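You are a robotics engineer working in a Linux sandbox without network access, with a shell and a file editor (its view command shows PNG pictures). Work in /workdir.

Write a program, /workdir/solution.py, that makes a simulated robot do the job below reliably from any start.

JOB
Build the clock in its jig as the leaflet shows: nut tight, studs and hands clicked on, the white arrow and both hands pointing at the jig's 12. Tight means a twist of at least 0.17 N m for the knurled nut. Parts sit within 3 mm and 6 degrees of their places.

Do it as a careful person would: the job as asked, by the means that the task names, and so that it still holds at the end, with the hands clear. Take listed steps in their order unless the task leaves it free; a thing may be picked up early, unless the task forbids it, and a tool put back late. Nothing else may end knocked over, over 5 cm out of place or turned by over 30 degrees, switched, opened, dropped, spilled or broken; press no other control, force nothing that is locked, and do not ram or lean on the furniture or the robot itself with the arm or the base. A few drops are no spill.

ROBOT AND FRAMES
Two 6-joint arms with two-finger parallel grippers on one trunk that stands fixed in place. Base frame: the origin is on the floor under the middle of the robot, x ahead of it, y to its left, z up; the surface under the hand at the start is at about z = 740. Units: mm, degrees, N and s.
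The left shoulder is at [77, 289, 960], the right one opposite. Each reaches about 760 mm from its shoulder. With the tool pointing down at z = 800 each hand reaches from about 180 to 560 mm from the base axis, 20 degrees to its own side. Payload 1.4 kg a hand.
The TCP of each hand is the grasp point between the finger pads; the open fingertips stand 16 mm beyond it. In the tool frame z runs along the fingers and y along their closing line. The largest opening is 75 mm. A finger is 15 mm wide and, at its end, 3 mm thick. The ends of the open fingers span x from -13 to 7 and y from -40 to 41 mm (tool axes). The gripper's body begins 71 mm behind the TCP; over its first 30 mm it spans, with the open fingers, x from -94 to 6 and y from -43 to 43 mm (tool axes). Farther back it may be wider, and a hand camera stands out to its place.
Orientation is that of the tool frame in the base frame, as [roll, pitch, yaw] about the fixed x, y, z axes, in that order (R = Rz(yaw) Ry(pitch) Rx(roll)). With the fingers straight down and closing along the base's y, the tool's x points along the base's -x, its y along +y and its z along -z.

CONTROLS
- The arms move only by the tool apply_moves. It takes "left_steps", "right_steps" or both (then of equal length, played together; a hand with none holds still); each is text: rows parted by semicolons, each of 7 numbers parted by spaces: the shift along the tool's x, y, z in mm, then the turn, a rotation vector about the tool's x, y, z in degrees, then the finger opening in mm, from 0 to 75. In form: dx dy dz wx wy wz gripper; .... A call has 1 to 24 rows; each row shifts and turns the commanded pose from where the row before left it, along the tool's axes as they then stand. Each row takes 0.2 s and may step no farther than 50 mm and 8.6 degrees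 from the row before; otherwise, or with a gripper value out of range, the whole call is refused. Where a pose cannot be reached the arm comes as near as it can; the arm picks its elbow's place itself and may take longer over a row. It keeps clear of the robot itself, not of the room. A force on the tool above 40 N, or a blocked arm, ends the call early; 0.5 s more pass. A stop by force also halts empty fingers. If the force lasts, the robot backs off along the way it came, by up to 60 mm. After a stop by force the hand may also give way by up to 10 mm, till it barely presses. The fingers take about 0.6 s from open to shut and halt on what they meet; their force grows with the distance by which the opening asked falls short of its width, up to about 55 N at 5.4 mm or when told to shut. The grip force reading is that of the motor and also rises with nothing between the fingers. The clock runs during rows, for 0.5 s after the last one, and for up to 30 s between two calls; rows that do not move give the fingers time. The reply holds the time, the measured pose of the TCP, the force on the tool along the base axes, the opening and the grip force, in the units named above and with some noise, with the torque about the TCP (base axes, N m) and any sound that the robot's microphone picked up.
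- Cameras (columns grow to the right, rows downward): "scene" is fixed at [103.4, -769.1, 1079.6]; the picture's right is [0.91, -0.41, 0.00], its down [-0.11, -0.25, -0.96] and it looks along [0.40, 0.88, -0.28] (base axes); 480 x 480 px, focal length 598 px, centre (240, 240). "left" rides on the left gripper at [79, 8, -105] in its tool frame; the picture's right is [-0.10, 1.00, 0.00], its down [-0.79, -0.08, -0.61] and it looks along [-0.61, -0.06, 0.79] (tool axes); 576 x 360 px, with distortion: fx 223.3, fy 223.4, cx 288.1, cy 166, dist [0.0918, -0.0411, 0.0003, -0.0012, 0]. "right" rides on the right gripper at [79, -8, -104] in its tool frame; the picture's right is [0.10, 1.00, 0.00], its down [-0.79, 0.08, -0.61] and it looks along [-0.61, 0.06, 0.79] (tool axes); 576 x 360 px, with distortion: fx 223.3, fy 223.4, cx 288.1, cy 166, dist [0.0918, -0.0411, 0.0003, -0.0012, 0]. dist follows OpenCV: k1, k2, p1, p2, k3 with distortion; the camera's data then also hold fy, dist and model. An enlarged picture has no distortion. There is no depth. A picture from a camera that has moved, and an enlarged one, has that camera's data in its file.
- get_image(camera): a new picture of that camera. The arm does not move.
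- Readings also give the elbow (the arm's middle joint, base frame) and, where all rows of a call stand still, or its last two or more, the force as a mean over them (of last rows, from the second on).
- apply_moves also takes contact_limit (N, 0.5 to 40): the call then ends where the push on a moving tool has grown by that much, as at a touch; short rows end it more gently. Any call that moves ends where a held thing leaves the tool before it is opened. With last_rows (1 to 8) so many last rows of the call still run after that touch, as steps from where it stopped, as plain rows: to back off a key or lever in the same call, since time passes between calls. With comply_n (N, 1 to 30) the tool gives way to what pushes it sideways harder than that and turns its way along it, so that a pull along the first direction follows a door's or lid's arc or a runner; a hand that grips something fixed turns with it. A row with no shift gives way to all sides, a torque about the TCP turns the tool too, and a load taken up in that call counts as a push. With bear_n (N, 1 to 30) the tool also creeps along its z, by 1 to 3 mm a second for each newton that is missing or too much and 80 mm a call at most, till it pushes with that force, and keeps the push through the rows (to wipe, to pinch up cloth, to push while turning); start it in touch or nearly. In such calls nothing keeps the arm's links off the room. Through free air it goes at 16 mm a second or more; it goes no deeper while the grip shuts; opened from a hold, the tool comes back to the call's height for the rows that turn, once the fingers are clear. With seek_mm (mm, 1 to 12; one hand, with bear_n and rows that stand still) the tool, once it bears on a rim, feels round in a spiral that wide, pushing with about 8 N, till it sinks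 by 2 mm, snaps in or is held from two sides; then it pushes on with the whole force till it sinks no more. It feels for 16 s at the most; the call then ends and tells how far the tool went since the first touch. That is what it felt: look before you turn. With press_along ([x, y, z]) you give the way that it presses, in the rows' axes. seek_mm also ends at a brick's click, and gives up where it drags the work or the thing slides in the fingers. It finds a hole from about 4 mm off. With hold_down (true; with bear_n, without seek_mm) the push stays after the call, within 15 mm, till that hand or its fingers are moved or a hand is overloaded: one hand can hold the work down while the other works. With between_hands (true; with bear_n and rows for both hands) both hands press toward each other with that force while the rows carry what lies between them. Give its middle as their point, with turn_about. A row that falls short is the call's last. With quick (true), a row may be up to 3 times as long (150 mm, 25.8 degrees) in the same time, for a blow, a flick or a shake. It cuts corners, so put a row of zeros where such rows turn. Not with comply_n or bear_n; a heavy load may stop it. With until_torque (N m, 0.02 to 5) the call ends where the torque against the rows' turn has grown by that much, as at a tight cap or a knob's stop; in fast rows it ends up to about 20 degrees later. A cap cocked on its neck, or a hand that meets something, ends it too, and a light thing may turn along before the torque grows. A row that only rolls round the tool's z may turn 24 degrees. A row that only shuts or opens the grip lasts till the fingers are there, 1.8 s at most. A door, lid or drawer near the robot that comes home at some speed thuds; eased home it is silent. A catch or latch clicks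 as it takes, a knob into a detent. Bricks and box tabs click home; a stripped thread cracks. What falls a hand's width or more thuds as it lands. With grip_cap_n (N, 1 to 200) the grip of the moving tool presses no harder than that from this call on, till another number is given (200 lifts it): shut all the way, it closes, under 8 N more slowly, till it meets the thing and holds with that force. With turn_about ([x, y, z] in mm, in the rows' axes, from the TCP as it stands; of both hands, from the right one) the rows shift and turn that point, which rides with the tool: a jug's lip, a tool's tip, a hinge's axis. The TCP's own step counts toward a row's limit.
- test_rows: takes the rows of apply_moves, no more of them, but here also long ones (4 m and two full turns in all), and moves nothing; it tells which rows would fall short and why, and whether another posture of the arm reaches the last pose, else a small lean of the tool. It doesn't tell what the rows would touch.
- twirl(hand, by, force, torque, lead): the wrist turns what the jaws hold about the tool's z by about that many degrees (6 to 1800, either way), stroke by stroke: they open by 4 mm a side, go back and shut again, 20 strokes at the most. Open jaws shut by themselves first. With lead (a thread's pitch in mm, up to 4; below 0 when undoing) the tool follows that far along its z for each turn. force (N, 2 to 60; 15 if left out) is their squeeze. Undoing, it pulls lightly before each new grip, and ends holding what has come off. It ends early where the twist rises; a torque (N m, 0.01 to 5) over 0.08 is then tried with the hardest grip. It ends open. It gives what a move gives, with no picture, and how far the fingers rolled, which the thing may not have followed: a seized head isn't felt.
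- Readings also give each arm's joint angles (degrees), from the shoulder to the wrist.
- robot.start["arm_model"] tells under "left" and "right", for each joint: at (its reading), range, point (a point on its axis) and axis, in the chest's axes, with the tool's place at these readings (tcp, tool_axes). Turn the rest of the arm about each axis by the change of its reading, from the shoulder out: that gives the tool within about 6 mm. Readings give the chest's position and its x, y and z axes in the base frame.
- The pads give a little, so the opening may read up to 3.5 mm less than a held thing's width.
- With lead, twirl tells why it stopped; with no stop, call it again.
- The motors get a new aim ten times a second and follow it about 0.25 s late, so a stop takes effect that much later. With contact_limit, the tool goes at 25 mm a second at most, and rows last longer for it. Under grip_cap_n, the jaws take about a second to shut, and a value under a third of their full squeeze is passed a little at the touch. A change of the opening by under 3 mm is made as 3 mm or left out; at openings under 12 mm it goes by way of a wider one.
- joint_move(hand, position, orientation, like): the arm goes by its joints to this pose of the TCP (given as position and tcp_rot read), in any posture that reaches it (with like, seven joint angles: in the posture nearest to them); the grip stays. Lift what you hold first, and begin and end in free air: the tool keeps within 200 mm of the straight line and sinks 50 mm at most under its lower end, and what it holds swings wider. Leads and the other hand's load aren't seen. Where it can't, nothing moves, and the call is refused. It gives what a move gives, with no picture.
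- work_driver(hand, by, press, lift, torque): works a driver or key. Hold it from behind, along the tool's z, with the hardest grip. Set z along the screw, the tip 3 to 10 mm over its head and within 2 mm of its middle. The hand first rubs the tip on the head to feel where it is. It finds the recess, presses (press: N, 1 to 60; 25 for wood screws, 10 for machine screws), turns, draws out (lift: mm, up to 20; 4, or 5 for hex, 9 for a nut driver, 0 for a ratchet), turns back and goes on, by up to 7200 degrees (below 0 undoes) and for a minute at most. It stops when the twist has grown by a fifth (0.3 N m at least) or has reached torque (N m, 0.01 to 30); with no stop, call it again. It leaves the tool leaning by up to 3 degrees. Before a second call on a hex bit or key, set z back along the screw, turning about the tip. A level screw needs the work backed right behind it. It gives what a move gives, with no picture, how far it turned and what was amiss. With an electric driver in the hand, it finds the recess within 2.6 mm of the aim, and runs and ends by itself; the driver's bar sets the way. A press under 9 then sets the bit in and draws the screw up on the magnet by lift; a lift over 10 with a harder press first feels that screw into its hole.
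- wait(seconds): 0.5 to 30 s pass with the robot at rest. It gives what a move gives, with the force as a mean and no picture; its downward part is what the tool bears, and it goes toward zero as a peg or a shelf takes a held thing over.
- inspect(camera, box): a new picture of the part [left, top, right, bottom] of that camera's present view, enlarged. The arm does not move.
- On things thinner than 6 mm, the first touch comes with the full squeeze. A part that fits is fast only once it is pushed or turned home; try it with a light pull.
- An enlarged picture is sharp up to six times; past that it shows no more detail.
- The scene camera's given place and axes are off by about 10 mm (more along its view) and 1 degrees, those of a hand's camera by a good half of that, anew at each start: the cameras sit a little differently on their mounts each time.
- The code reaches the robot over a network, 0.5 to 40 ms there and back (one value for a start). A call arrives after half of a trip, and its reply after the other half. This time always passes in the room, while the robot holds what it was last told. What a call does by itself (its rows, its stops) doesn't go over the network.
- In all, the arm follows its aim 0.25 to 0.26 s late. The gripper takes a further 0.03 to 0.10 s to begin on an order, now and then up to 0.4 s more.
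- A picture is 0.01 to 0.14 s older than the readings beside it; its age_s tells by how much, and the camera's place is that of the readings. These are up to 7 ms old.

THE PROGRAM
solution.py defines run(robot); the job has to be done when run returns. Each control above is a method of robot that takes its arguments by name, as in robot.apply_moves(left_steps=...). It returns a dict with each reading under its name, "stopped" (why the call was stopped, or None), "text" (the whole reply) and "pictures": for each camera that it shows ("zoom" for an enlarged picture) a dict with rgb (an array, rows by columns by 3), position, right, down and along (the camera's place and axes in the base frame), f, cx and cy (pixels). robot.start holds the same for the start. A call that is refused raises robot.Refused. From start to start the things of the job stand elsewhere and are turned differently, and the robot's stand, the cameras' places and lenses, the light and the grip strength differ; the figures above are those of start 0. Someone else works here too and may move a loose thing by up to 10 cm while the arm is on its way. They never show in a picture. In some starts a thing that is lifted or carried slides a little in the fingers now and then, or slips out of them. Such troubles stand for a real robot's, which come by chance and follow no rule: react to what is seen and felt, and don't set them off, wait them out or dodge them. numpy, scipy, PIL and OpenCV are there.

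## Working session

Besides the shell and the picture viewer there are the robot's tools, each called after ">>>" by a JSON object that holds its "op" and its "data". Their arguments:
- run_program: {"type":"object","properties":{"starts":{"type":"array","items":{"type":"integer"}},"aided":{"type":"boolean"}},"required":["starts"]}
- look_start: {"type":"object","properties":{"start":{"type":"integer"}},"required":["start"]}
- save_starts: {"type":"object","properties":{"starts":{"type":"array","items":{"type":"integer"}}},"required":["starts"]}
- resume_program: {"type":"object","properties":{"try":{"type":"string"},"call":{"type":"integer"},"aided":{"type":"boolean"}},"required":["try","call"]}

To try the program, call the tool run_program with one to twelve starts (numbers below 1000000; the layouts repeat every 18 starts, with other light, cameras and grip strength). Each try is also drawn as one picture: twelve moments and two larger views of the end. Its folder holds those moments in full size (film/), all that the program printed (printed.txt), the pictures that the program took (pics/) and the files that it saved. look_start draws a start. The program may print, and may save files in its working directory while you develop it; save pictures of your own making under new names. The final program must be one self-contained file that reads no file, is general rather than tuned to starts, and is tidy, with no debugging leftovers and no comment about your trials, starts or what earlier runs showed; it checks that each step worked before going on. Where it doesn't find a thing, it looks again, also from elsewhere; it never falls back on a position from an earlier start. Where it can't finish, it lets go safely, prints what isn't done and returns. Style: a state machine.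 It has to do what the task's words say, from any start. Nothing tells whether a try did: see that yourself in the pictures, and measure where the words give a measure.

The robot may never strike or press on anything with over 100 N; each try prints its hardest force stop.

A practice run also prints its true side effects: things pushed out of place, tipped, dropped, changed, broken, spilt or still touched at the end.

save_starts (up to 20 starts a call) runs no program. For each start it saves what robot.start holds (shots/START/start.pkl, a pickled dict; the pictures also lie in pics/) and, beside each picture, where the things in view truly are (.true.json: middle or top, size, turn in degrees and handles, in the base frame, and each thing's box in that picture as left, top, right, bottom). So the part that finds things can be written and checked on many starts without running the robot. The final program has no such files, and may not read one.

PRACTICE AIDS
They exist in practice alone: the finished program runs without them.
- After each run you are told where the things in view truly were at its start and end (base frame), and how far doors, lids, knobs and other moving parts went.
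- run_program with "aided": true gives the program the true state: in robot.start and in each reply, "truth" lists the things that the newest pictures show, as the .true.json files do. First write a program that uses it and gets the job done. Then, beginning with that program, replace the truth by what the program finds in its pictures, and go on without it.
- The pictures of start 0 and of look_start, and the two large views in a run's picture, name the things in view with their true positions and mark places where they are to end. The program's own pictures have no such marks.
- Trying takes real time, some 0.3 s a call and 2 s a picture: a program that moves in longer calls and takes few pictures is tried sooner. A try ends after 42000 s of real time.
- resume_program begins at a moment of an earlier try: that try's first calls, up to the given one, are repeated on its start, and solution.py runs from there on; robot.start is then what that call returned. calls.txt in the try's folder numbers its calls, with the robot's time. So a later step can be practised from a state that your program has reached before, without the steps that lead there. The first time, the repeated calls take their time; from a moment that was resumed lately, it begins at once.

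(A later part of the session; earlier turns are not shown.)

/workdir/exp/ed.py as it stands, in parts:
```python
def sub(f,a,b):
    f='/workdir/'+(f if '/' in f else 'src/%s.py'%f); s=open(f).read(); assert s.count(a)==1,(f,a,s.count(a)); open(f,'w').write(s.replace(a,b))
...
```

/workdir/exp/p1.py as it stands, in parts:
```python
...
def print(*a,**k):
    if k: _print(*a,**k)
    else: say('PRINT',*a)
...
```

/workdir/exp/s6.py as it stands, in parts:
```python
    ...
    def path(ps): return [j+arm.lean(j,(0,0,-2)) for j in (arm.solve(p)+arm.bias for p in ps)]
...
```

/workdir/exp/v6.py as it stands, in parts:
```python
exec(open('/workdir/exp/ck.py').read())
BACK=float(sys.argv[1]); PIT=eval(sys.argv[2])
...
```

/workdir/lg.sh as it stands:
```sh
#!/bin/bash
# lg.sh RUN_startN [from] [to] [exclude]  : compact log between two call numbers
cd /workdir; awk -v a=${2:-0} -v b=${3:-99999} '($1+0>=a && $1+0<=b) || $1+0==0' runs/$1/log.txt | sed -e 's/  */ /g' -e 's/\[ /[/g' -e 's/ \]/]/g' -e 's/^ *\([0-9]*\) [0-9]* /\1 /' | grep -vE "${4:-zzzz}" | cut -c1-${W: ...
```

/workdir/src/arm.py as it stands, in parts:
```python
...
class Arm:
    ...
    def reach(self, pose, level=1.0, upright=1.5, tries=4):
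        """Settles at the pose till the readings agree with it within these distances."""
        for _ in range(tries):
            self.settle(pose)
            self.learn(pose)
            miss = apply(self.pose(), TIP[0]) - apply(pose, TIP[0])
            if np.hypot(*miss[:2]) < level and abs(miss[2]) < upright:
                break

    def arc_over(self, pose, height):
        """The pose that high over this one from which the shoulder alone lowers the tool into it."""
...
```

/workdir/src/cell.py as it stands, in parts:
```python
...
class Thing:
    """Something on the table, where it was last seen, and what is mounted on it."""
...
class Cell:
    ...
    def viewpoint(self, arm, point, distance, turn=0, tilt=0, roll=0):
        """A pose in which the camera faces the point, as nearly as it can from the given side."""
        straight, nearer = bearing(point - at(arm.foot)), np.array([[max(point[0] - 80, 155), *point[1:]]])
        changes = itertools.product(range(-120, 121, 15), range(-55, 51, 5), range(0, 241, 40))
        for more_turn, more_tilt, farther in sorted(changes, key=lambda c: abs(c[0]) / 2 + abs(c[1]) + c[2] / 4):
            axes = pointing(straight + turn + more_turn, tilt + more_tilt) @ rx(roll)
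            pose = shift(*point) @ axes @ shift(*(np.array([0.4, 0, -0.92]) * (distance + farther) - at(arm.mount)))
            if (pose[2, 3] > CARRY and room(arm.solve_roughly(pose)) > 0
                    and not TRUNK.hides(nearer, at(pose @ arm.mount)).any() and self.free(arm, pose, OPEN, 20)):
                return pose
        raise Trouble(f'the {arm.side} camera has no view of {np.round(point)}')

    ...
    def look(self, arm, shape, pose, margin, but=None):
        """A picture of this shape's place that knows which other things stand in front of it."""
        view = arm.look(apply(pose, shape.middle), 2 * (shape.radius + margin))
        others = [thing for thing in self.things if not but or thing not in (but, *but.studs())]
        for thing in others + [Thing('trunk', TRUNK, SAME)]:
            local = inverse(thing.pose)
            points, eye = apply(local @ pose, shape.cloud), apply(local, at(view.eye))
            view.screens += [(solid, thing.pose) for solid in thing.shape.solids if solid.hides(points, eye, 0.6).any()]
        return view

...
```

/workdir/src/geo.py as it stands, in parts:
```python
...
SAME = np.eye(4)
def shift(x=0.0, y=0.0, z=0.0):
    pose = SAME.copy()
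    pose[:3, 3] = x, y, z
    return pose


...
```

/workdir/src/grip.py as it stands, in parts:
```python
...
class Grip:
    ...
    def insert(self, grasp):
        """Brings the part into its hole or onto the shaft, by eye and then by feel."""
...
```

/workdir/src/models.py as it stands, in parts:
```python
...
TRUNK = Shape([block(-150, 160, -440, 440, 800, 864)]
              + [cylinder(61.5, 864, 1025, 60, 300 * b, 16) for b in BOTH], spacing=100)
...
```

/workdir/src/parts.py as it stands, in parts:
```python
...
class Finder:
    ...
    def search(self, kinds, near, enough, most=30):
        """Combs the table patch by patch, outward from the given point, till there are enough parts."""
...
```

```bash
cd /workdir && tail -8 src/arm.py; sed -n 1,75p src/grip.py; cat src/plan.py
```

```text
        self.send([self.aim + SHOULDER * part for part in np.linspace(0, turn, 2 + int(abs(turn) / 0.5))[1:]])

    def stir(self, pose, down, side, turns=3):
        """Pushes down at the pose while a fading push goes round and round it."""
        goal = self.solve(pose) + self.bias
        swing, count = self.swing(goal), 7 * turns
        self.send([goal + self.lean(goal, apply(rz(360 / 7 * i), [side * (1 - (i / count) ** 2), 0, -down]))
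                   + 0.6 * swing * (-1) ** i * (i < count) for i in range(count + 1)])


# ---------------------------------------------------------------- taking and leaving a part

SIDES = (0, 60, -60)         # from where a part is looked for that does not show


class Lost(Trouble):
    """The part is no longer between the fingers."""


class Grip:
    """One arm's hold on one part, from picking it up to letting it go."""

    def __init__(self, cell, part, grasp):
        self.cell, self.arm, self.part, self.kind = cell, grasp.arm, part, part.kind
        self.planned = self.taken = self.held = inverse(grasp.pose) @ grasp.rest.pose
        self.askew, self.snaps, self.place = abs(self.planned[1, 2]) > 0.1, cell.snaps(), None

    def snapped(self):
        return self.cell.snaps() > self.snaps

    def look(self, guess, radius, spread, slide, turns=(SAME,)):
        """Finds the part near the guess; spread and turns go by its z and by the fingers' closing line as y."""
        axes = guess @ rz(bearing((inverse(guess) @ self.arm.pose())[:, 1]) - 90)
        view = self.cell.look(self.arm, self.kind.shape, guess, radius + 6, self.part)
        guesses = [axes @ turn @ inverse(axes) @ guess for turn in turns]
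        return locate(view, self.kind.shape, guesses, radius, spread, 3, slide, axes)

    def holding(self, give=4):
        return -give - 4 * self.askew < self.arm.gap - self.kind.width < 2 + 6 * self.askew

    def watch(self, radius=6):
        """Sees how the part sits between the fingers."""
        arm, kind = self.arm, self.kind
        if not self.holding():
            raise Lost(f'the {kind.name} is not between the fingers')
        guess = arm.pose() @ (self.taken if radius > 3 else self.held)
        spread = [2, 0.4, 2, 0.5, 3, 8 if kind.pointed else 0.1]
        yaws = (0, -5, 5, -10, 10, -15, 15) if kind.pointed else (0,)
        match = self.look(guess, radius, spread, arm.camera(), map(rz, yaws))
        if radius > 3 and match.score < 0.45 and not kind.pointed:
            swung = self.look(guess, radius, spread, arm.camera(), map(ry, range(-90, 91, 10)))
            match = swung if swung.score > match.score + 0.15 else match
        if match.score > 0.4 * kind.plain and match.seen > 0.15:
            self.held = inverse(arm.pose()) @ match.pose
        self.part.pose = arm.pose() @ self.held

    def follow(self, pose, radius):
        """Sees where the part lies now, and shifts the pose of the tool along with it."""
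        match = self.look(self.part.pose, radius, [radius / 2, radius / 2, 1.3, 0.3, 0.3, 1], SAME)
        if match.seen < 0.3:
            return pose
        if match.score < 0.4 * self.kind.plain or match.weakest < 0.15:
            raise Trouble(f'the {self.kind.name} has moved')
        moved = shift(*at(match.pose) - at(self.part.pose))
        self.part.pose = moved @ self.part.pose
        return moved @ pose

    def pick(self):
        arm, part, kind = self.arm, self.part, self.kind
        pose = part.pose @ inverse(self.planned)
        to_floor = abs(lowest(pose, TIP) - lowest(part.pose, kind.shape.corners)) < 1
        arm.set_opening(kind.opening)
        self.cell.go(arm, over(pose))
        arm.reach(over(pose, 22), tries=1)
        pose = self.follow(pose, 8)
        for _ in range(3):
            arm.reach(arm.arc_over(pose, 6 * to_floor), 1.5, 3 if to_floor else 1.5, 6)
            before, pose = pose, self.follow(pose, 4)
            if np.linalg.norm(at(pose) - at(before)) < 2:
                break
        if to_floor:
            arm.lower(pose[2, 3] - 3)
        arm.set_opening(0, grip_cap_n=kind.squeeze)


# ---------------------------------------------------------------- grasps and routes

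# Where a part can be left: on a flat top, or else in a hole or on the shaft of its base.
Rest = collections.namedtuple('Rest', 'pose base')
Grasp = collections.namedtuple('Grasp', 'arm rest pose')
HOVER = 35.0


def pinch(point, heading, tilt):
    """The tool's pose when its fingertips reach down to the point."""
    pose = shift(*point) @ pointing(heading, tilt) @ shift(-np.interp(tilt, [-33, 0, 50], [-4, 1.5, 7]), 0, -16)
    return raised(pose, point[2] - lowest(pose, TIP))


def over(pose, height=HOVER):
    """The tool's pose that high over this one; next to the trunk it also lies farther out, along the pads."""
    out = np.array([1, 0, 0]) - pose[:3, 1] * pose[0, 1]
    return shift(*height * (UP + out * np.interp(pose[0, 3], [190, 230], [1.3, 0]))) @ pose


def cheapest_chain(source, target, cost, goals, allowed):
    """A* over the edges from node 0 to a goal; the costly test of an edge is made only when it is used."""
    to_go = np.full(max(source.max(), target.max(), *goals) + 1, np.inf)
    to_go[goals] = 0
    for _ in range(10):
        np.minimum.at(to_go, source, cost + to_go[target])
    queue, done = [(0, 0, 0, [])], set()
    while queue:
        _, spent, node, chain = heapq.heappop(queue)
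        if node not in done and (not chain or allowed(chain[-1])):
            if node in goals:
                return chain
            done.add(node)
            for edge in np.flatnonzero(source == node):
                if to_go[target[edge]] < np.inf:
                    total = spent + cost[edge]
                    heapq.heappush(queue, (total + 1.02 * to_go[target[edge]], total, target[edge], chain + [edge]))
    return []


class Planner:
    """Plans how a part gets to a seat: which arm takes it how, and where it is laid down for a new grasp."""

    TWISTS, TILTS = np.mgrid[0:360:10, -40:61:5].reshape(2, -1)
    PINCHES = np.array([pinch((0, 0, 0), *way) for way in zip(TWISTS, TILTS)])
    CORNERS = [(x, y * b, z, 1) for x, y, z in ((7, 35, -36), (110, 26, -98), (-95, 43, -46)) for b in BOTH]

    def __init__(self, cell):
        self.cell, self.mishaps = cell, []

    def clearings(self, part):
        """A few flat, empty places between the things on the table."""
        cell = self.cell
        corners = np.vstack([apply(thing.pose, thing.shape.corners) for thing in (cell.tray, cell.jig, cell.stand)])
        bounds = ConvexHull(corners[:, :2]).equations
        grid = np.mgrid[260:560:15, -330:480:15, 0:1].reshape(3, -1).T.astype(float)
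        around = np.vstack([circle(share * (0.5 * part.shape.radius + 21), 0, corners=16) for share in (0.3, 0.65, 1)])
        points = (grid[:, None] + around).reshape(-1, 3)
        heights = cell.support(points)
        points[:, 2] = heights + 4
        empty = (points[:, :2] @ bounds[:, :2].T + bounds[:, 2]).max(axis=1) < 0
        for thing in cell.things:
            if thing is not part and (thing is cell.leaflet or isinstance(thing, Part)):
                near = apart(points.T, at(thing.pose)) < 2 * thing.shape.radius + 15
                empty[near] &= thing.distance(points[near]) > 15
        heights, chosen = heights.reshape(len(grid), -1), []
        grid[:, 2] = heights[:, 0]
        flat = (np.ptp(heights, axis=1) < 1) & (grid[:, 2] < TABLE + BOARD_TOP + 1)
        for spot in sorted(grid[flat & empty.reshape(len(grid), -1).all(axis=1)], key=lambda s: apart(s, (370, 20))):
            if len(chosen) < 6 and all(apart(spot, other) > 75 for other in chosen):
                chosen.append(spot)
        return chosen

    def relays(self, part):
        kind, tray, rests = part.kind, self.cell.tray, []
        stances = [rz(yaw) @ shift(-kind.shape.middle[0]) for yaw in range(0, 360, 30 if kind.pointed else 360)]
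        if kind in STUDS:
            others = [thing for thing in self.cell.things if isinstance(thing, Part) and thing is not part]
            rests = [Rest(tray.pose @ hole, tray) for hole in RACK_HOLES
                     if all(apart(at(tray.pose @ hole), other.middle()) > 25 for other in others)]
            stances = [shift(z=kind.width / 2) @ rz(yaw) @ ry(90) for yaw in range(0, 360, 30)]
        return rests + [Rest(shift(*spot) @ stance, None) for spot in self.clearings(part) for stance in stances]

    def options(self, kind, arm, rest):
        """The grasps of this arm that reach the rest, as rows of twist, tilt against the part, hold and cost."""
        yaw, lean = kind.stance(rest.pose)
        poses = shift(*apply(rest.pose, [0, 0, kind.low])) @ rz(yaw) @ self.PINCHES
        joints = arm.solve_roughly(poses)
        space = np.minimum(room(joints), room(arm.solve_roughly(raised(poses, HOVER + kind.entry / 2))) + 2)
        tilts = wrap(self.TILTS + np.where(self.TWISTS == 180, -lean, lean))
        askew = (self.TWISTS % 180 > 0) & (lean % 180 > 0)
        cost = np.interp(self.TILTS, [-40, -25, -10, 10, 25, 35, 45, 60], [4.5, 2, 1.3, 1, 1.2, 1.6, 2.3, 4.8])
        cost += np.maximum(14 - space, 0) / 8 + (joints[:, 4] / 70) ** 2 + (joints[:, 5] / 250) ** 2
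        cost += np.max([np.maximum(16 - TRUNK.distance(poses[:, :3] @ corner), 0) for corner in self.CORNERS], 0) / 3
        cost += askew * (0.5 + (self.TWISTS % 90 > 0))
        if kind.pointed and kind.snaps:     # the camera has to see the blade beside the fingers
            cost += np.interp(np.abs(wrap(self.TWISTS)), [0, 10, 40, 60, 140], [0.4, 1.5, 1.5, 0.3, 0])
        for mishap in self.mishaps:
            if apart(at(mishap), at(rest.pose)) < 35:
                cost += 1.5 * np.exp(-np.square(poses - mishap)[:, :3, :3].sum(axis=(1, 2)) / 0.3)
        if kind.low < 0:                    # slanted fingers hold a thin ring by their corners alone
            cost += np.maximum(self.TILTS - 20, 0) / 6
        if rest.base:                       # a low camera hardly sees where the hole is
            cost += np.maximum(self.TILTS - 35, 0) / 4
        holds = (36 * (arm is self.cell.right) + (askew | kind.pointed) * self.TWISTS // 10) * 72 + tilts // 5 % 72
        return np.c_[self.TWISTS, tilts, holds, cost][space > 2.5]

    def tool_pose(self, kind, rest, twist, tilt):
        yaw, lean = kind.stance(rest.pose)
        floor = lowest(rest.pose, kind.shape.corners)
        if kind.low < 0 and not rest.base:  # a ring on a narrow block is taken deeper
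            floor -= 8 * (np.median(self.cell.support(at(rest.pose) + circle(16, 0))) < floor - 5)
        pose = rest.pose @ pinch((0, 0, kind.low - (lean == 90)), twist, tilt)
        if lean == 180 or (lean and (twist % 180 or abs(tilt) > 80)):
            own_tilt = wrap(tilt + (lean if twist == 180 else -lean))
            pose = pinch(apply(rest.pose, kind.middle + UP), yaw + twist, own_tilt)
        sunk = floor - lowest(pose, TIP)
        return raised(pose, sunk) if sunk > 0 or lean >= 90 or (lean and twist % 180) else pose

    def roomy(self, part, grasp):
        kind = part.kind
        stations = [(2.5, kind.opening), (HOVER, kind.opening), (2.5, kind.width), (4.5, kind.opening + 4)]
        if lowest(grasp.pose, TIP) < lowest(grasp.rest.pose, kind.body) - 1.5:
            stations.append((-2.5, kind.width - 2))     # the fingers must not pinch what the part lies on
        return all(self.cell.free(grasp.arm, over(grasp.pose, height), gap, 0.5, [part]) for height, gap in stations)

    def route(self, part, goals):
        """The grasps that bring the part to one of the goals: by turns one takes it and one leaves it."""
        kind, arms = part.kind, self.cell.arms
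        rests = [Rest(part.pose, None)] + goals + self.relays(part)
        tables = {(r, a): self.options(kind, arm, rest) for r, rest in enumerate(rests) for a, arm in enumerate(arms)}
        table = np.vstack([np.c_[np.tile(key, (len(rows), 1)), rows] for key, rows in tables.items()])
        (places, sides, twists, tilts, holds), costs = table[:, :5].astype(int).T, table[:, 5]
        options = np.arange(len(table))
        edges = [(places, len(rests) + holds, costs, options)]
        for slack in range(-20, 21, 5) if len(kind.leans) > 1 else (0, 10):  # at a relay it may be let go aslant
            fits = places > (len(goals) if slack else 0)
            slanted = holds - holds % 72 + (holds + slack // 5) % 72
            edges.append([row[fits] for row in (len(rests) + slanted, places, costs + (slack / 10) ** 2, options)])
        source, target, cost, option = map(np.concatenate, zip(*edges))

        @functools.lru_cache(maxsize=None)
        def grasp(i):
            rest = rests[places[i]]
            found = Grasp(arms[sides[i]], rest, self.tool_pose(kind, rest, twists[i], tilts[i]))
            return found if self.roomy(part, found) else None

        chain = cheapest_chain(source, target, cost, list(range(1, len(goals) + 1)), lambda edge: grasp(option[edge]))
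        return [grasp(option[edge]) for edge in chain]
```

```bash
cd /workdir && cat src/face.py src/job.py; cat exp/ed.py
```

```text
# ---------------------------------------------------------------- the face

def rim_grasp(side):
    """The tool's pose against the face when it holds the rim, with the camera to this side."""
    return shift(-84, 0, FACE_TOP / 2) @ ry(90) @ rz(90 * side)


def view_face(cell, arm):
    """Looks at the face from above till its arrow shows; returns its pose as seen."""
    face, shape = cell.face, cell.face.figure()
    for turn, tilt in ((0, -10), (45, 0), (-45, 0), (80, 10), (-80, 10)):
        cell.face_toward(arm, at(face.pose), 340, turn, tilt)
        view = cell.look(arm, FACE, face.pose, 50, face)
        match = locate(view, shape, [face.pose @ rz(wrap(yaw, 30)) for yaw in range(0, 30, 3)], 110, [10, 10, 5, 3, 3, 3])
        view = cell.look(arm, FACE, match.pose, -25, face)
        pose, contrast = view.facing(fit(view, shape, match.pose, [5, 5, 5, 3, 3, 3]).pose, ARROW, 30)
        match = best_of([fit(view, shape, match.pose if face.studs() else pose, [5, 5, 5, 3, 3, 3])])
        if match.score > 0.5 and (contrast > 8 or face.studs()):
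            face.move(level(match.pose, face.pose[2, 3]))
            return match.pose
    raise Trouble('the arrow of the face is not to be seen')


class FaceCarrier:
    """Carries the face by its rim in the left hand, while the right camera guides it onto the shaft."""

    def __init__(self, cell, movement):
        self.cell, self.arm, self.movement, self.held = cell, cell.left, movement, None

    def best_hold(self, centre, side, pitches, gap, lift):
        """The best heading and pitch at which the hand can hold the face there, come, go and lift."""
        cell, arm, found = self.cell, self.arm, []
        for heading, (rank, pitch) in itertools.product(range(-140, 141, 4), enumerate(pitches)):
            frame = shift(*centre) @ rz(heading)
            on_stand = centre[2] < TABLE + STAND_TOP + 10
            pose = frame @ (shift(-84) @ ry(pitch) @ shift(84) if on_stand else ry(pitch)) @ rim_grasp(side)
            poses = np.array([pose, pose @ shift(z=-48), raised(pose, lift), raised(pose @ shift(z=-48), 70)])
            space = room(arm.solve_roughly(poses)).min()
            if space > 2 and (on_stand or heading < 25):
                found.append((min(space, 16) - 1.5 * rank - abs(heading + 40) / 40, poses))
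        for merit, poses in sorted(found, key=lambda entry: -entry[0]):
            if all(cell.free(arm, pose, gap, 3, [cell.face]) for pose in poses):
                return merit, poses[0]
        return -np.inf, None

    def plan(self):
        ways = []
        for side in BOTH:
            first, take = self.best_hold(at(self.cell.face.pose), side, (14, 11, 17, 8), 26, 130)
            second, leave = self.best_hold(apply(self.movement.pose, THREAD_TOP * UP), side, (6, 8, 4, 10, 12), 14, 80)
            ways.append((first + second, side, take, leave))
        merit, side, take, leave = max(ways, key=lambda way: way[0])
        if merit == -np.inf:
            raise Trouble('no grasp brings the face to the jig')
        self.held = inverse(rim_grasp(side)) @ rz(yaw_of(self.cell.face.pose) - bearing(take[:, 2]))
        return take, leave

    def watch(self):
        """Sees with the right camera where the face truly hangs."""
        if not 4 < self.arm.gap < 8:
            raise Lost('the face is not between the fingers')
        guess = self.arm.pose() @ self.held
        view = self.cell.right.look(at(guess), 190)
        view.cover(gripper(6), self.arm.pose(), 4)
        match = locate(view, FACE, [guess @ rz(yaw) for yaw in (0, -4, 4, -8, 8, -12, 12)], 30, [5, 5, 5, 3, 3, 3])
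        match = fit(view, FACE, match.pose, [5, 5, 5, 3, 3, 3], (14, 10, 7, 5, 3, 2, 2))
        if match.score < 0.42:
            raise Trouble('the right camera does not make out the face')
        self.held = inverse(self.arm.pose()) @ match.pose

    def take(self, pose):
        cell, arm = self.cell, self.arm
        arm.opening = 26
        cell.take_to(arm, raised(pose @ shift(z=-48), 25))
        arm.reach(pose @ shift(z=-48), tries=1)
        before = cell.face.pose
        pose = cell.refit(arm, cell.face, 14) @ inverse(before) @ pose
        arm.reach(pose @ shift(z=-40), 3, 2, 2)
        arm.glide(pose, 6)
        arm.settle(pose, swings=5)
        arm.set_opening(0, grip_cap_n=200)
        if not 4 < arm.gap < 8:
            raise Lost('the fingers missed the face')
        arm.load = cell.face

    def carry(self, pose):
        arm = self.arm
        arm.glide(raised(arm.pose(), TABLE + 170 - arm.pose()[2, 3]), 8)
        goal = arm.solve(pose)
        arm.travel(list(np.linspace(arm.aim, goal, 3 + int(np.abs(goal - arm.aim).max() / 3))))

    def thread(self, pose, shaft):
        """Lowers the face over the shaft till it sits on the thread."""
        arm = self.arm

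        def over(height):
            return shift(*apply(shaft, height * UP) - at(pose @ self.held)) @ pose

        def offset():
            self.watch()
            return apply(inverse(shaft), at(arm.pose() @ self.held))

        arm.reach(raised(pose, 45), tries=1)
        self.watch()
        for _ in range(4):
            for _ in range(4):
                arm.reach(over(PIN_TOP + 8), 1, 3, 2)
                if np.hypot(*offset()[:2]) < 1.4:
                    break
            arm.settle(over(THREAD_TOP + 2))
            if offset()[2] < PIPE_TOP + 3:
                arm.settle(over(THREAD_TOP - 6), (0, 0, -1))
                if offset()[2] > THREAD_TOP - 2:
                    arm.stir(over(THREAD_TOP - 4), 1, 2)
                return
        raise Trouble('the face does not go onto the shaft')

    def let_go(self):
        arm = self.arm
        arm.relax()
        if arm.load:
            self.cell.face.pose, arm.load = level(arm.pose() @ self.held, TABLE + STAND_TOP), None
        arm.set_opening(14)
        arm.glide(arm.pose() @ shift(z=-48), 4)
        arm.glide(raised(arm.pose(), 80))

    def transfer(self):
        cell, right, movement = self.cell, self.cell.right, self.movement
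        take, leave = self.plan()
        cell.face_toward(right, apply(movement.pose, 40 * UP), 400, 30, 20)
        place = inverse(cell.jig.pose) @ movement.pose
        guess = cell.refit(right, cell.jig) @ place
        view = cell.look(right, MOVEMENT, guess, 10, movement)
        shaft = locate(view, MOVEMENT, [guess], 3, [1, 1, 0.1, 0.05, 0.05, 2]).pose
        try:
            self.take(take)
            self.carry(raised(leave, 80))
            self.thread(leave, shaft)
        except Trouble:
            if self.arm.load and self.arm.gap > 4:
                self.carry(raised(take, 130))
                self.arm.glide(raised(take, 15), 6)
            raise
        finally:
            self.let_go()


def nudge_face(cell, turn):
    """Turns the face on its shaft by drawing the side of the shut fingers along its rim."""
    arm, centre, ways = cell.left, shift(*at(cell.face.pose)), []
    angles = np.linspace(-turn / 2, turn / 2, 4 + int(abs(turn) / 3))
    for middle, heading, tilt in itertools.product(range(0, 360, 10), (90, -90), (0, 15, 30)):
        finger = pinch((104.5, 0, -4), heading, tilt)
        space = room(arm.solve_roughly(np.array([centre @ rz(middle + a) @ finger for a in angles[[0, -1]]]))).min()
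        ways.append((min(space, 25) - tilt / 2 - apart(at(centre @ rz(middle) @ finger), at(arm.foot)) / 50, middle, finger))
    for _, middle, finger in sorted(ways, key=lambda way: -way[0]):
        frames = [centre @ rz(middle + angle) for angle in angles]
        if all(cell.free(arm, frame @ shift(5) @ finger, 0, 8, [cell.face]) for frame in frames[::2] + frames[-1:]):
            break
    else:
        raise Trouble('the fingers do not get at the rim of the face')
    pushes = [-2.6 * frame[:3, 0] for frame in frames]
    arm.set_opening(0, grip_cap_n=20)
    cell.go(arm, frames[0] @ shift(10, 0, 30) @ finger)
    arm.reach(frames[0] @ shift(6) @ finger, 2, 2, 2)
    arm.settle(frames[0] @ finger, pushes[0], 4)
    path = [arm.solve(frame @ finger) + arm.bias for frame in frames]
    swing = arm.swing(path[0]) / 2
    arm.send([joints + arm.lean(joints, push) + swing * (-1) ** i for i, (joints, push) in enumerate(zip(path, pushes))])
    arm.settle(frames[-1] @ finger, pushes[-1], 4)
    arm.settle(frames[-1] @ shift(10) @ finger, swings=2)
    arm.glide(frames[-1] @ shift(10, 0, 60) @ finger)


# ---------------------------------------------------------------- the nut

SNUG, TIGHT = 0.25, 0.33    # N m; twice what is asked, as the reading holds some friction
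NUT_SEAT = shift(z=FACE_TOP + 2)


class NutDriver:
    """Screws the nut down with the fingers, stroke by stroke."""

    def __init__(self, cell, nut):
        self.cell, self.nut = cell, nut
        nut.pose = cell.face.pose @ NUT_SEAT
        self.arm, self.poses = self.best_stroke(at(nut.pose) + 4 * UP)

    def best_stroke(self, point):
        """The arm and the poses of the longest easy stroke, clockwise round the nut."""
        ways = []
        for arm, tilt in itertools.product(self.cell.arms, range(0, 46, 5)):
            headings = bearing(point - at(arm.foot)) + np.arange(120, -121, -7.5)
            poses = np.array([pinch(point, heading, tilt) for heading in headings])
            easy = room(arm.solve_roughly(poses)) > 5
            easy[easy] = [self.cell.free(arm, pose, NUTS.opening, 2, [self.nut]) for pose in poses[easy]]
            for good, run in itertools.groupby(range(len(poses)), key=lambda i: easy[i]):
                run = list(run)
                spare = max(0, len(run) - 25) // 2
                ways += [(min(len(run), 25) - abs(tilt - 10) / 5, arm, poses[run[spare:spare + 25]])] * int(good)
        if not ways:
            raise Trouble('no hand gets at the nut')
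        return max(ways, key=lambda way: way[0])[1:]

    def grip(self):
        """Takes hold of the nut at the beginning of the stroke."""
        arm = self.arm
        now = np.abs(self.poses - arm.pose())[:, :3, :3].sum(axis=(1, 2)).argmin()
        arm.send([arm.solve(pose) + arm.bias for pose in self.poses[now::-1]])
        arm.reach(self.poses[0], 2, 2.5)
        arm.set_opening(0, grip_cap_n=25)
        if abs(arm.gap - NUTS.width) > 3:
            raise Trouble('the fingers missed the nut')

    def turn(self, poses, **options):
        """Turns the nut through these poses; tells whether it went all the way."""
        arm = self.arm
        path = [arm.solve(pose) + arm.bias for pose in poses]
        try:
            arm.send([joints + arm.lean(joints, (0, 0, -2)) for joints in path], grip_cap_n=200, **options)
        except Trouble:
            return False
        return True

    def stroke(self):
        """Turns the nut on; where it resists, feels in small steps whether it is tight."""
        arm, twist = self.arm, 0
        self.grip()
        if not self.turn(self.poses[1:], until_torque=SNUG):
            arm.set_opening(NUTS.opening)
            self.grip()
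            for pose in self.poses[1:7]:
                if twist > TIGHT or not self.turn([pose]):
                    break
                twist = arm.torque[2]
            arm.relax()
        arm.set_opening(NUTS.opening)
        return twist > TIGHT

    def screw(self):
        """Goes on till the nut is tight, which it tells, or till the loose face has crept off the 12."""
        cell, arm, middle = self.cell, self.arm, self.poses[len(self.poses) // 2]
        arm.opening = NUTS.opening
        cell.go(arm, raised(middle, HOVER))
        arm.reach(middle, tries=1)
        for _ in range(round(2700 / 7.5 / len(self.poses))):
            tight = self.stroke()
            if tight or not -2 < yaw_of(inverse(cell.jig.pose) @ cell.refit(arm, cell.face, 8, (0, -3, 3))) < 3.5:
                break
        arm.relax()
        arm.glide(raised(arm.pose(), HOVER), 7)
        return tight


# ---------------------------------------------------------------- the state machine

class State(enum.Enum):
    """The steps in the leaflet's order; each value says what is undone as long as the step is."""
    SURVEY = 'the table is not surveyed'
    PARTS = 'the parts are not found'
    MOVEMENT = 'the movement is not in its nest'
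    GASKET = 'the gasket is not on the shaft'
    FACE = 'the face is not on the shaft'
    ARROW = "the arrow does not point at the jig's 12"
    WASHER = 'the washer is not on the shaft'
    NUT = 'the nut is not on the thread'
    TIGHTEN = 'the nut is not tight'
    QUARTER_STUDS = 'not all quarter studs are clicked on'
    HOUR_STUDS = 'not all hour studs are clicked on'
    HOUR_HAND = 'the hour hand is not clicked on'
    MINUTE_HAND = 'the minute hand is not clicked on'
    CHECK = 'the finished clock has not passed its check'
    DONE = None


class Job:
    """Runs each state till it has seen that its step worked; after trouble it recovers and tries again."""

    TRIES = 5

    def __init__(self, robot):
        self.robot, self.cell = robot, Cell(robot)
        self.fitter = Fitter(self.cell)
        self.state, self.seated = State.SURVEY, {}

    def run(self):
        order, failures = list(State), collections.Counter()
        while self.state is not State.DONE and failures[self.state] < self.TRIES:
            try:
                if failures[self.state]:
                    self.recover()
                getattr(self, self.state.name.lower())()
                self.state = order[order.index(self.state) + 1]
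            except (Trouble, self.robot.Refused) as trouble:
                print(f'{self.state.name}: {trouble}.')
                failures[self.state] += 1
        self.withdraw()
        undone = [state.value for state in order[order.index(self.state):-1]]
        print(f"Not done: {'; '.join(undone)}." if undone else 'The clock is built.')

    def withdraw(self):
        """Lets go of whatever the hands hold and takes them clear of the work."""
        for arm in sorted(self.cell.arms, key=lambda arm: arm.pose()[2, 3]):
            try:
                arm.anchor()
                arm.load = None
                arm.set_opening(arm.gap + 12)
                arm.glide(over(arm.pose()))
                self.cell.park(arm)
            except (Trouble, self.robot.Refused) as trouble:
                print(f'While withdrawing: {trouble}.')

    def recover(self):
        """Clears the hands and finds everything anew."""
        cell = self.cell
        self.withdraw()
        if self.state is not State.SURVEY:
            for arm, thing in ((cell.right, cell.tray), (cell.left, cell.jig)):
                thing.move(level(discover(cell, arm, thing.name, at(thing.pose), thing)[1].pose, TABLE))
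            view_face(cell, cell.left)
            cell.things = [thing for thing in cell.things if not isinstance(thing, Part) or thing.seated]
            self.parts()

    def mount(self, kind, base, height):
        if kind not in self.seated:
            place = rz(yaw_of(self.cell.jig.pose) - yaw_of(base.pose)) @ shift(z=height)
            self.seated[kind] = self.fitter.install(kind, base, [place])

    def mount_studs(self, kind, hours):
        face = self.cell.face
        while empty := [hour for hour in hours if hour not in self.seated]:
            part = self.fitter.install(kind, face, [FACE_HOLES[hour] for hour in empty])
            self.seated[min(empty, key=lambda hour: apart(at(face.pose @ FACE_HOLES[hour]), at(part.pose)))] = part
        self.make_fast()

    def clicked_parts(self):
        """The studs and hands on the clock, each with how it is seen to lie against its seat."""
        cell = self.cell
        steps = {part: None for part in cell.face.mounted if part.kind.snaps}
        for turn in SIDES:
            if unseen := [part for part, step in steps.items() if step is None]:
                cell.face_toward(cell.left, at(cell.face.pose), 260, turn, 10)
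            for part in unseen:
                steps[part] = self.fitter.misfit(cell.left, part, cell.face, inverse(cell.face.pose) @ part.pose)
        return steps.items()

    def make_fast(self):
        """If a part has been heard to pop loose, presses the parts home again, the highest first."""
        face = self.cell.face

        def loose():
            return sum(part.kind.snaps for part in face.mounted) > self.cell.snaps()

        if loose():
            heights = {part: step[2] for part, step in self.clicked_parts() if step is not None}
            for part in sorted(heights, key=heights.get, reverse=True):
                if loose():
                    self.fitter.press_home(part, face)

    def face_in_jig(self):
        """The step from the face's place in the jig to where it is seen."""
        cell = self.cell
        face = view_face(cell, cell.left)
        jig = cell.refit(cell.left, cell.jig, 20, range(-12, 13, 3))
        cell.face.move(level(face, cell.face.pose[2, 3]))
        return to_step(inverse(raised(jig, POST_TOP)) @ face)

    def survey(self):
        survey(self.cell)

    def parts(self):
        finder = self.fitter.finder
        finder.search(KINDS, apply(self.cell.tray.pose, [160, -180, 0]),
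                      lambda: all(len(finder.parts(kind)) >= kind.count for kind in KINDS), 8)

    def movement(self):
        self.mount(MOVEMENTS, self.cell.jig, PLATE_TOP)

    def gasket(self):
        self.mount(GASKETS, self.seated[MOVEMENTS], CASE_TOP)

    def face(self):
        cell = self.cell
        if apart(at(view_face(cell, cell.left)), at(cell.jig.pose)) > 8:
            FaceCarrier(cell, self.seated[MOVEMENTS]).transfer()
        step = self.face_in_jig()
        if np.abs(step[:3]).max() > 7 or lean_of(from_step(step)) > 2:
            raise Trouble('the face does not lie on the posts')
        cell.face.pose = level(cell.face.pose, TABLE + POST_TOP)
        cell.jig.mounted.append(cell.face)

    def arrow(self):
        """Leaves the arrow a little short of the 12, as the nut draws the face along."""
        for _ in range(10):
            short = yaw_of(from_step(self.face_in_jig())) - 1
            if abs(short) < 1.3:
                return
            nudge_face(self.cell, -np.clip(1.1 * short + np.sign(short), -60, 60))
        if abs(self.face_in_jig()[5]) > 5:
            raise Trouble('the face does not turn to the 12')

    def washer(self):
        self.mount(WASHERS, self.cell.face, FACE_TOP)

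    def nut(self):
        self.mount(NUTS, self.cell.face, FACE_TOP + 8)

    def tighten(self):
        for _ in range(10):
            driver = NutDriver(self.cell, self.seated[NUTS])
            if driver.screw():
                step = self.fitter.misfit(driver.arm, driver.nut, self.cell.face, NUT_SEAT)
                if step is None or step[2] < 2:
                    return
            self.arrow()
        raise Trouble('the nut does not get tight')

    def quarter_studs(self):
        self.mount_studs(QUARTER_STUDS, range(0, 12, 3))

    def hour_studs(self):
        self.mount_studs(HOUR_STUDS, [hour for hour in range(12) if hour % 3])

    def hour_hand(self):
        self.mount(HOUR_HANDS, self.cell.face, 19)
        self.make_fast()

    def minute_hand(self):
        self.mount(MINUTE_HANDS, self.cell.face, 28)
        self.make_fast()

    def check(self):
        turn = self.face_in_jig()[5]
        if abs(turn) > 6:
            raise Trouble(State.ARROW.value)
        for part, step in self.clicked_parts():
            if step is None:
                raise Trouble(f'a {part.name} is not seen in its place')
            if part.kind.pointed and abs(turn + yaw_of(inverse(self.cell.face.pose) @ part.pose) + step[5]) > 6:
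                raise Trouble(f'the {part.name} does not point at the 12')


def run(robot):
    Job(robot).run()
def sub(f,a,b):
    f='/workdir/'+(f if '/' in f else 'src/%s.py'%f); s=open(f).read(); assert s.count(a)==1,(f,a,s.count(a)); open(f,'w').write(s.replace(a,b))
def between(f,a,z,b):
    f='/workdir/'+(f if '/' in f else 'src/%s.py'%f); s=open(f).read(); assert s.count(a)==1,(f,a,s.count(a)); i=s.index(a); j=s.index(z,i+len(a)) if z else len(s); open(f,'w').write(s[:i]+b+s[j:])
```

```bash
cd /workdir && rm -rf old/src_062 && cp -r src old/src_062 && cat > /tmp/e1.py <<'EOF'
import sys; sys.path.insert(0,'/workdir/exp')
from ed import *
sub('cell',"Thing('trunk', TRUNK, SAME)","Thing('trunk', TRUNK, shift(8))")
sub('cell',"max(point[0] - 80, 155)","max(point[0] - 80, 148)")
sub('arm','''        """Settles at the pose till the readings agree with it within these distances."""
''','''        """Settles at the pose till the readings agree with it within these distances; returns the miss."""
''')
sub('arm','''            if np.hypot(*miss[:2]) < level and abs(miss[2]) < upright:
                break
''','''            if np.hypot(*miss[:2]) < level and abs(miss[2]) < upright:
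                break
        return np.linalg.norm(miss)
''')
EOF
python3 /tmp/e1.py; cat exp/p1.py | head -80; cat exp/v5.py; cat exp/v6.py; cat exp/ck.py
```

```text
# ---- dev driver: logs and checkpoints
def _wrap(owner,name,before=None,after=None):
    f=getattr(owner,name) if owner else globals()[name]
    def g(*a,**k):
        if before: before(*a,**k)
        r=f(*a,**k)
        if after: after(r,*a,**k)
        return r
    if owner: setattr(owner,name,g)
    else: globals()[name]=g
def P(p): return '%s y%.0f l%.1f'%(at(p).round(1),yaw_of(p),lean_of(p))
def G(g):
    t=np.degrees(np.arcsin(np.clip(-g.pose[2,0],-1,1)))
    return '%s@%s h%.0f t%.0f %s'%(g.arm.side[0],at(g.rest.pose).round(),bearing(-g.pose[:,0]),t,g.rest.base.name if g.rest.base else '')
_print=print
def print(*a,**k):
    if k: _print(*a,**k)
    else: say('PRINT',*a)
def st(arm,tag,goal=None):
    say('  ',tag,arm.side[0],(apply(arm.pose(),TIP[0])-apply(goal,TIP[0])).round(1) if goal is not None else at(arm.pose()).round(1),'F',arm.force,'gap %.1f'%arm.gap)
_wrap(Planner,'route',after=lambda r,s,part,goals: say('plan',part.name,at(part.pose).round(1),'y%.0f l%.0f'%part.kind.stance(part.pose),' > '.join(G(g) for g in r)))
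_wrap(Fitter,'transfer',before=lambda s,part,a,b: say('LEG',part.name,'l%.0f'%lean_of(part.pose),G(a),'>',G(b)))
_wrap(Arm,'reach',after=lambda r,s,pose,*a,**k: st(s,'reach',pose))
_wrap(Grip,'placing',after=lambda r,s,*a: setattr(Dev,'goal',r))
_wrap(Arm,'lower',after=lambda r,s,z: st(s,'LOWER %.1f'%(s.pose()[2,3]-z),Dev.goal if s.load else None))
_wrap(Grip,'work_in',after=lambda r,s,g: st(s.arm,'WORKED %s %.1f'%(s.kind.name,r),g))
_wrap(Arm,'stir',after=lambda r,s,pose,*a,**k: st(s,'stir',pose))
_wrap(Arm,'set_opening',after=lambda r,s,*a,**k: st(s,'opening %.0f'%s.opening))
_wrap(Arm,'settle',after=lambda r,s,pose,force=(0,0,0),*a,**k: sys._getframe(2).f_code.co_name in('work_in','press','pick','lay','thread','nudge_face') and st(s,'settle %s %s'%(sys._getframe(2).f_code.co_name,np.round(force,1)),pose))
_wrap(Grip,'watch',after=lambda r,s,*a: say('   held vs plan',(at(s.held)-at(s.planned)).round(1),to_step(s.held@inverse(s.planned))[3:].round(1)))
def _rf(r,*a,**k):
    f=sys._getframe(2)
_wrap(Grip,'seen_against',after=lambda e,s,*a: say('   SEEN',np.r_[apply(e,s.kind.foot)[:2],e[2,3]].round(1),'y%.1f'%yaw_of(e) if s.kind.pointed else ''))
_wrap(Grip,'touch_off',after=lambda r,s,g,goal,place: say('   TOUCH',(at(r)-at(place)).round(1)))
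_wrap(Grip,'feel_in',after=lambda r,s,*a: say('   FELT',s.kind.name,r))
_wrap(Grip,'play',after=lambda r,s,*a: say('   play',at(r).round(1)))
_wrap(NutDriver,'turn',after=lambda r,s,p,**k: say('   TURN',len(p),r,s.arm.torque[2]))
_wrap(Job,'face_in_jig',after=lambda r,s: say('   INJIG',r.round(1)))
_wrap(Fitter,'misfit',after=lambda r,s,arm,part,*a: say('MISFIT',part.name,r))
_wrap(Fitter,'install',before=lambda s,kind,*a: save(Dev.job,'install '+kind.name))
_cred=Finder.credible
def _c(view,kind,m,seen):
    r=_cred(view,kind,m,seen)
    if r or seen<.5:
        say('   recognise',kind.name,bool(r),'%.2f/%.2f/%.2f'%(m.score,m.weakest,m.seen),P(m.pose)); overlay(view,[(kind.shape,m.pose)],'rec %s %.2f %s'%(kind.name,m.score,bool(r)),'rec')
        with open('views.pkl','ab') as f: pickle.dump(('recognise',_names()[id(kind.shape)],m.pose,m.score,[pack(view)]),f)
    return r
Finder.credible=staticmethod(_c)
SKIP=open('/workdir/exp/SKIP').read().split()
for _s in list(State)[:-1]:
    def _b(job,_s=_s):
        save(job,'STATE '+_s.name)
        if _s.name==STOP: raise KeyboardInterrupt
    if _s.name in SKIP: setattr(Job,_s.name.lower(),lambda job:None)
    _wrap(Job,_s.name.lower(),before=_b)
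STOP=open('/workdir/exp/STOP').read().strip()
Job.TRIES=2
def run(robot):
    spy=Spy(robot)
    if RESUME:
        Dev.job=restore(RESUME)
        for a in Dev.job.cell.arms: a.offsets=getattr(a,'offsets',0.01*np.eye(6,7))
    else: Dev.job=Job(spy)
    try: Dev.job.run()
    except KeyboardInterrupt: say('stopped for development')
    except Exception: say(traceback.format_exc()); _print(traceback.format_exc()[-200:])
    say('END real %.0f cpu %.0f'%(time.time()-Dev.t0,time.process_time()))
exec(open('/workdir/exp/ck.py').read())
j=load(sys.argv[1]); c=j.cell; P_=Planner(c); print('tray',P(c.tray.pose))
for p in j.fitter.loose(HOUR_STUDS):
  print(P(p.pose),p.kind.stance(p.pose),apply(inverse(c.tray.pose),p.middle()).round(1))
  for arm in c.arms:
    r=Rest(p.pose,None); O=P_.options(p.kind,arm,r); rows=[]
    for tw,ti,h,cost in O:
        g=Grasp(arm,r,P_.tool_pose(p.kind,r,tw,ti)); q=arm.solve(raised(g.pose,2.5)); d=arm.trunk_room(q,26)
        if d>3: rows.append((min(d-7,c.clearance(gripper(26),raised(g.pose,2.5),[p])-.5),d,tw,q[0],q[5],cost,P_.roomy(p,g),G(g)))
    print(arm.side,len(O),len(rows))
    for r in sorted(rows)[-4:]: print('  ',np.round(r[:6],1),*r[6:])
exec(open('/workdir/exp/ck.py').read())
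BACK=float(sys.argv[1]); PIT=eval(sys.argv[2])
for s in range(18):
  run='%s_start%d'%('055' if s<9 else '057',s)
  n=[l.split()[0] for l in open('runs/%s/log.txt'%run) if 'STATE GASKET' in l][0]
  j=load(run+'/ck_'+n); c=j.cell; F=FaceCarrier(c,j.seated[MOVEMENTS]); arm=c.left
  print(s,at(c.face.pose)[:2].round(),at(c.jig.pose)[:2].round(),end=' ')
  for side in BOTH:
    for centre,pitches,gap,lift in ((at(c.face.pose),PIT,26,130),(apply(F.movement.pose, THREAD_TOP * UP),(6,8,4,10,12),14,80)):
      rows=[(-99,0,0,0)]
      for heading,pitch in itertools.product(range(-140,141,4),pitches):
        frame = shift(*centre) @ rz(heading); on_stand=gap==26
        pose = frame @ (shift(-84) @ ry(pitch) @ shift(84) if on_stand else ry(pitch)) @ rim_grasp(side)
        poses = np.array([pose, pose @ shift(z=-BACK), raised(pose, lift), raised(pose @ shift(z=-BACK), 70)])
        space = room(arm.solve_roughly(poses)).min()
        if space>0 and (on_stand or heading<25):
            J=[arm.solve(p) for p in poses]
            r=[space-2,min(arm.trunk_room(q,gap) for q in J)-7,min(q[0] for q in J)+72,min(c.clearance(gripper(gap),p,[c.face]) for p in poses)-3,min(c.clearance(WRIST, arm.true_foot() @ links(q + arm.errors[:6])[3]) for q in J)-12]
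            rows.append((min(r),heading,pitch,np.argmin(r)))
      b=sorted(rows)[-1]; print('| %.1f h%d p%d %s'%(*b[:3],'jt1gw'[b[3]]),end=' ')
  print()
# offline: load a checkpoint with the current sources
exec(open('/workdir/exp/lib3.py').read())
class _R:
    class Refused(Exception): pass
def load(path):
    class U(pickle.Unpickler):
        def persistent_load(s,k): return _R if k=='robot' else globals()[k]
    return U(open('/workdir/runs/'+path+'.pkl','rb')).load()
def G(g):
    t=np.degrees(np.arcsin(np.clip(-g.pose[2,0],-1,1)))
    return '%s@%s h%.0f t%.0f %s'%(g.arm.side[0],at(g.rest.pose).round(),bearing(-g.pose[:,0]),t,g.rest.base.name if g.rest.base else '')
def picture(run,n):
    import json
    d=json.load(open('/workdir/runs/%s/pics/%03d_zoom.json'%(run,n))); d['rgb']=cv2.imread('/workdir/runs/%s/pics/%03d_zoom.png'%(run,n))[:,:,::-1].copy(); return d
def view_of(arm,run,n,gap=75):
    d=picture(run,n); arm.joints=joints_for(inverse(arm.foot)@camera_pose(d)@inverse(arm.mount)); v=View(arm,d); v.rgb=d['rgb']; v.call=n
    v.cover(gripper(gap),v.tool,2+v.focal/300); return v
```

```bash
cd /workdir && ./lg.sh 062_start13 1184 1212 | cut -c1-220
```

```text
0 == checkpoint STATE SURVEY real 0 cpu 1
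1184 recognise hour stud True 0.71/0.60/1.00 [181.5 -145.9 745.9] y-74 l90.0
1184 plan hour stud [181.5 -145.9 745.9] y105 l90 
1184 plan hour stud [181.5 -145.9 745.9] y105 l90 
1187 recognise hour stud True 0.70/0.52/1.00 [181. -145.8 745.4] y-75 l90.0
1187 plan hour stud [181. -145.8 745.4] y105 l90 
1187 plan hour stud [181. -145.8 745.4] y105 l90 
1190 recognise hour stud True 0.63/0.51/1.00 [181.3 -145.3 745.4] y-75 l90.0
1190 plan hour stud [181.3 -145.3 745.4] y105 l90 
1190 plan hour stud [181.3 -145.3 745.4] y105 l90 
1193 recognise hour stud True 0.70/0.58/1.00 [181.4 -145.7 746.3] y-74 l90.0
1193 plan hour stud [181.4 -145.7 746.3] y105 l90 r@[181. -146. 746.] h-5 t-10 > r@[365. -75. 755.] h100 t-10 > r@[365. -75. 755.] h30 t45 > r@[225. -161. 757.] h40 t-35 
1193 LEG hour stud l90 r@[181. -146. 746.] h-5 t-10 > r@[365. -75. 755.] h100 t-10 
1194 opening 26 r [195.3 -108.4 906.9] F [0.13 0.2 -0.03] gap 27.1
1197 reach r [0.3 -0.2 -0.4] F [-0.3 0. 0.7] gap 27.1
1198 see look HOUR_STUD 0.00/0.00 [181.4 -145.7 746.3] yaw -74.4 lean 90.0
1204 reach r [6.3 1. 3.7] F [6.3 -3.2 17.8] gap 27.4
1205 see look HOUR_STUD 0.00/0.00 [181.4 -145.7 746.3] yaw -74.4 lean 90.0
1206 LOWER 13.2 r [193.8 -136.4 766.9] F [5. -1.7 18.4] gap 27.1
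1207 opening 0 r [189.8 -140.3 764.6] F [3.85 -1.09 13.5] gap 0.0
1207 PRINT Trying again: the fingers missed the hour stud.
1209 >> apply_moves heard: thud
1209 opening 26 r [171.4 -145.2 758.8] F [-0.57 -2.67 5.78] gap 25.7
1210 plan hour stud [181.4 -145.7 746.3] y105 l90 r@[181. -146. 746.] h5 t-10 > r@[365. -75. 755.] h110 t-10 > r@[365. -75. 755.] h30 t45 > r@[225. -161. 757.] h40 t-35 t
```

```bash
cd /workdir && cat > exp/w1.py <<'EOF'
import re,sys,glob,numpy as np
rows=[]
for f in sorted(sum([glob.glob('/workdir/runs/%s_start*/log.txt'%r) for r in sys.argv[1:]],[])):
    leg=None
    for l in open(f):
        if ' LEG ' in l: leg=l.split(' LEG ')[1].strip(); reach=None; low=None
        elif leg and ' reach ' in l: reach=np.array(re.search(r'\[(.*?)\]',l).group(1).split(),float)
        elif leg and 'LOWER' in l: low=float(l.split()[2])
        elif leg and 'opening 0 ' in l:
            rows.append((np.linalg.norm(reach),low,f.split('/')[-2],l.split()[0],leg[:50],l.split()[-1])); leg=None
print(len(rows)); print('reach',np.percentile([r[0] for r in rows],[50,90,99]))
for r in sorted(rows,key=lambda r:-r[0])[:12]: print(r)
L=[r for r in rows if r[1] is not None]; print('low',np.percentile([r[1] for r in L],[1,10,50,90,99]))
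for r in sorted(L,key=lambda r:-r[1])[:10]: print(r)
EOF
python3 exp/w1.py 055 057 062
```

```text
Traceback (most recent call last):
  File "/workdir/exp/w1.py", line 8, in <module>
    elif leg and 'LOWER' in l: low=float(l.split()[2])
                                   ~~~~~^^^^^^^^^^^^^^
ValueError: could not convert string to float: 'LOWER'
```

```bash
cd /workdir && sed -i "s/low=float(l.split()\[2\])/low=float(l.split('LOWER')[1].split()[0])/" exp/w1.py && python3 exp/w1.py 055 057 062
```

```text
596
reach [1.20415946 2.00872747 3.83090307]
(np.float64(7.374279625834649), 13.2, '062_start13', '1207', 'hour stud l90 r@[ 181. -146.  746.] h-5 t-10  > r@', '0.0')
(np.float64(5.840376700179536), None, '055_start5', '801', 'quarter stud l0 l@[ 453. -111.  757.] h-40 t25  > ', '14.3')
(np.float64(5.814636704042653), None, '057_start15', '534', 'washer l20 l@[279. -80. 750.] h-105 t0  > l@[451. ', '23.1')
(np.float64(5.785326265648291), None, '057_start9', '614', 'gasket l0 l@[ 458. -164.  757.] h-41 t35  > l@[577', '23.9')
(np.float64(5.249761899362675), None, '057_start10', '288', 'movement l11 l@[651. -13. 745.] h-22 t45  > l@[399', '6.4')
(np.float64(5.045790324617146), None, '055_start1', '733', 'quarter stud l0 l@[223.  30. 745.] h-78 t10  > l@[', '14.5')
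(np.float64(3.7669616403674726), None, '055_start0', '751', 'quarter stud l0 l@[ 446. -129.  754.] h-51 t25  > ', '14.5')
(np.float64(3.6400549446402595), None, '057_start10', '2205', 'hour stud l0 l@[ 362. -153.  757.] h-49 t30  > l@[', '9.3')
(np.float64(3.6386810797320503), 6.5, '057_start15', '2890', 'hour stud l90 l@[565. 185. 746.] h-86 t10  > l@[41', '15.0')
(np.float64(3.558089374931439), None, '057_start14', '1683', 'hour hand l0 l@[511. -67. 757.] h-4 t30  > l@[509.', '13.8')
(np.float64(3.443835071544513), None, '057_start12', '2474', 'minute hand l0 l@[367.  92. 740.] h-20 t10  > l@[5', '13.8')
(np.float64(3.4307433596816885), None, '057_start14', '740', 'quarter stud l0 l@[353. 130. 745.] h-21 t10  > l@[', '14.4')
low [1.632 2.3   3.3   5.16  8.068]
(np.float64(7.374279625834649), 13.2, '062_start13', '1207', 'hour stud l90 r@[ 181. -146.  746.] h-5 t-10  > r@', '0.0')
(np.float64(2.2315913604421396), 8.5, '055_start7', '2413', 'hour stud l90 l@[318. -60. 746.] h-1 t10  > l@[395', '8.9')
(np.float64(1.9235384061671343), 8.2, '055_start8', '1322', 'hour stud l90 r@[213.  41. 746.] h-22 t-25  > r@[4', '10.7')
(np.float64(2.670205984563738), 7.9, '057_start15', '494', 'washer l20 l@[282. -83. 755.] h-92 t10  > l@[451. ', '22.0')
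(np.float64(1.019803902718557), 7.2, '055_start0', '1102', 'hour stud l90 r@[393.  12. 746.] h158 t-10  > r@[4', '10.6')
(np.float64(1.1874342087037917), 6.9, '055_start2', '1405', 'hour stud l90 r@[379. -93. 746.] h-0 t45  > r@[440', '8.7')
(np.float64(1.4966629547095767), 6.9, '057_start17', '1459', 'hour stud l90 r@[ 495. -112.  754.] h-53 t10  > r@', '11.0')
(np.float64(1.2884098726725126), 6.7, '055_start0', '1366', 'hour stud l180 l@[389. -35. 750.] h-79 t45  > l@[3', '10.6')
(np.float64(1.452583904633395), 6.5, '057_start10', '2059', 'hour stud l90 r@[331. -98. 756.] h6 t30  > r@[530.', '13.0')
(np.float64(1.42828568570857), 6.5, '057_start11', '2557', 'hour stud l90 r@[185.  48. 746.] h-10 t-20  > r@[ ', '10.5')
```

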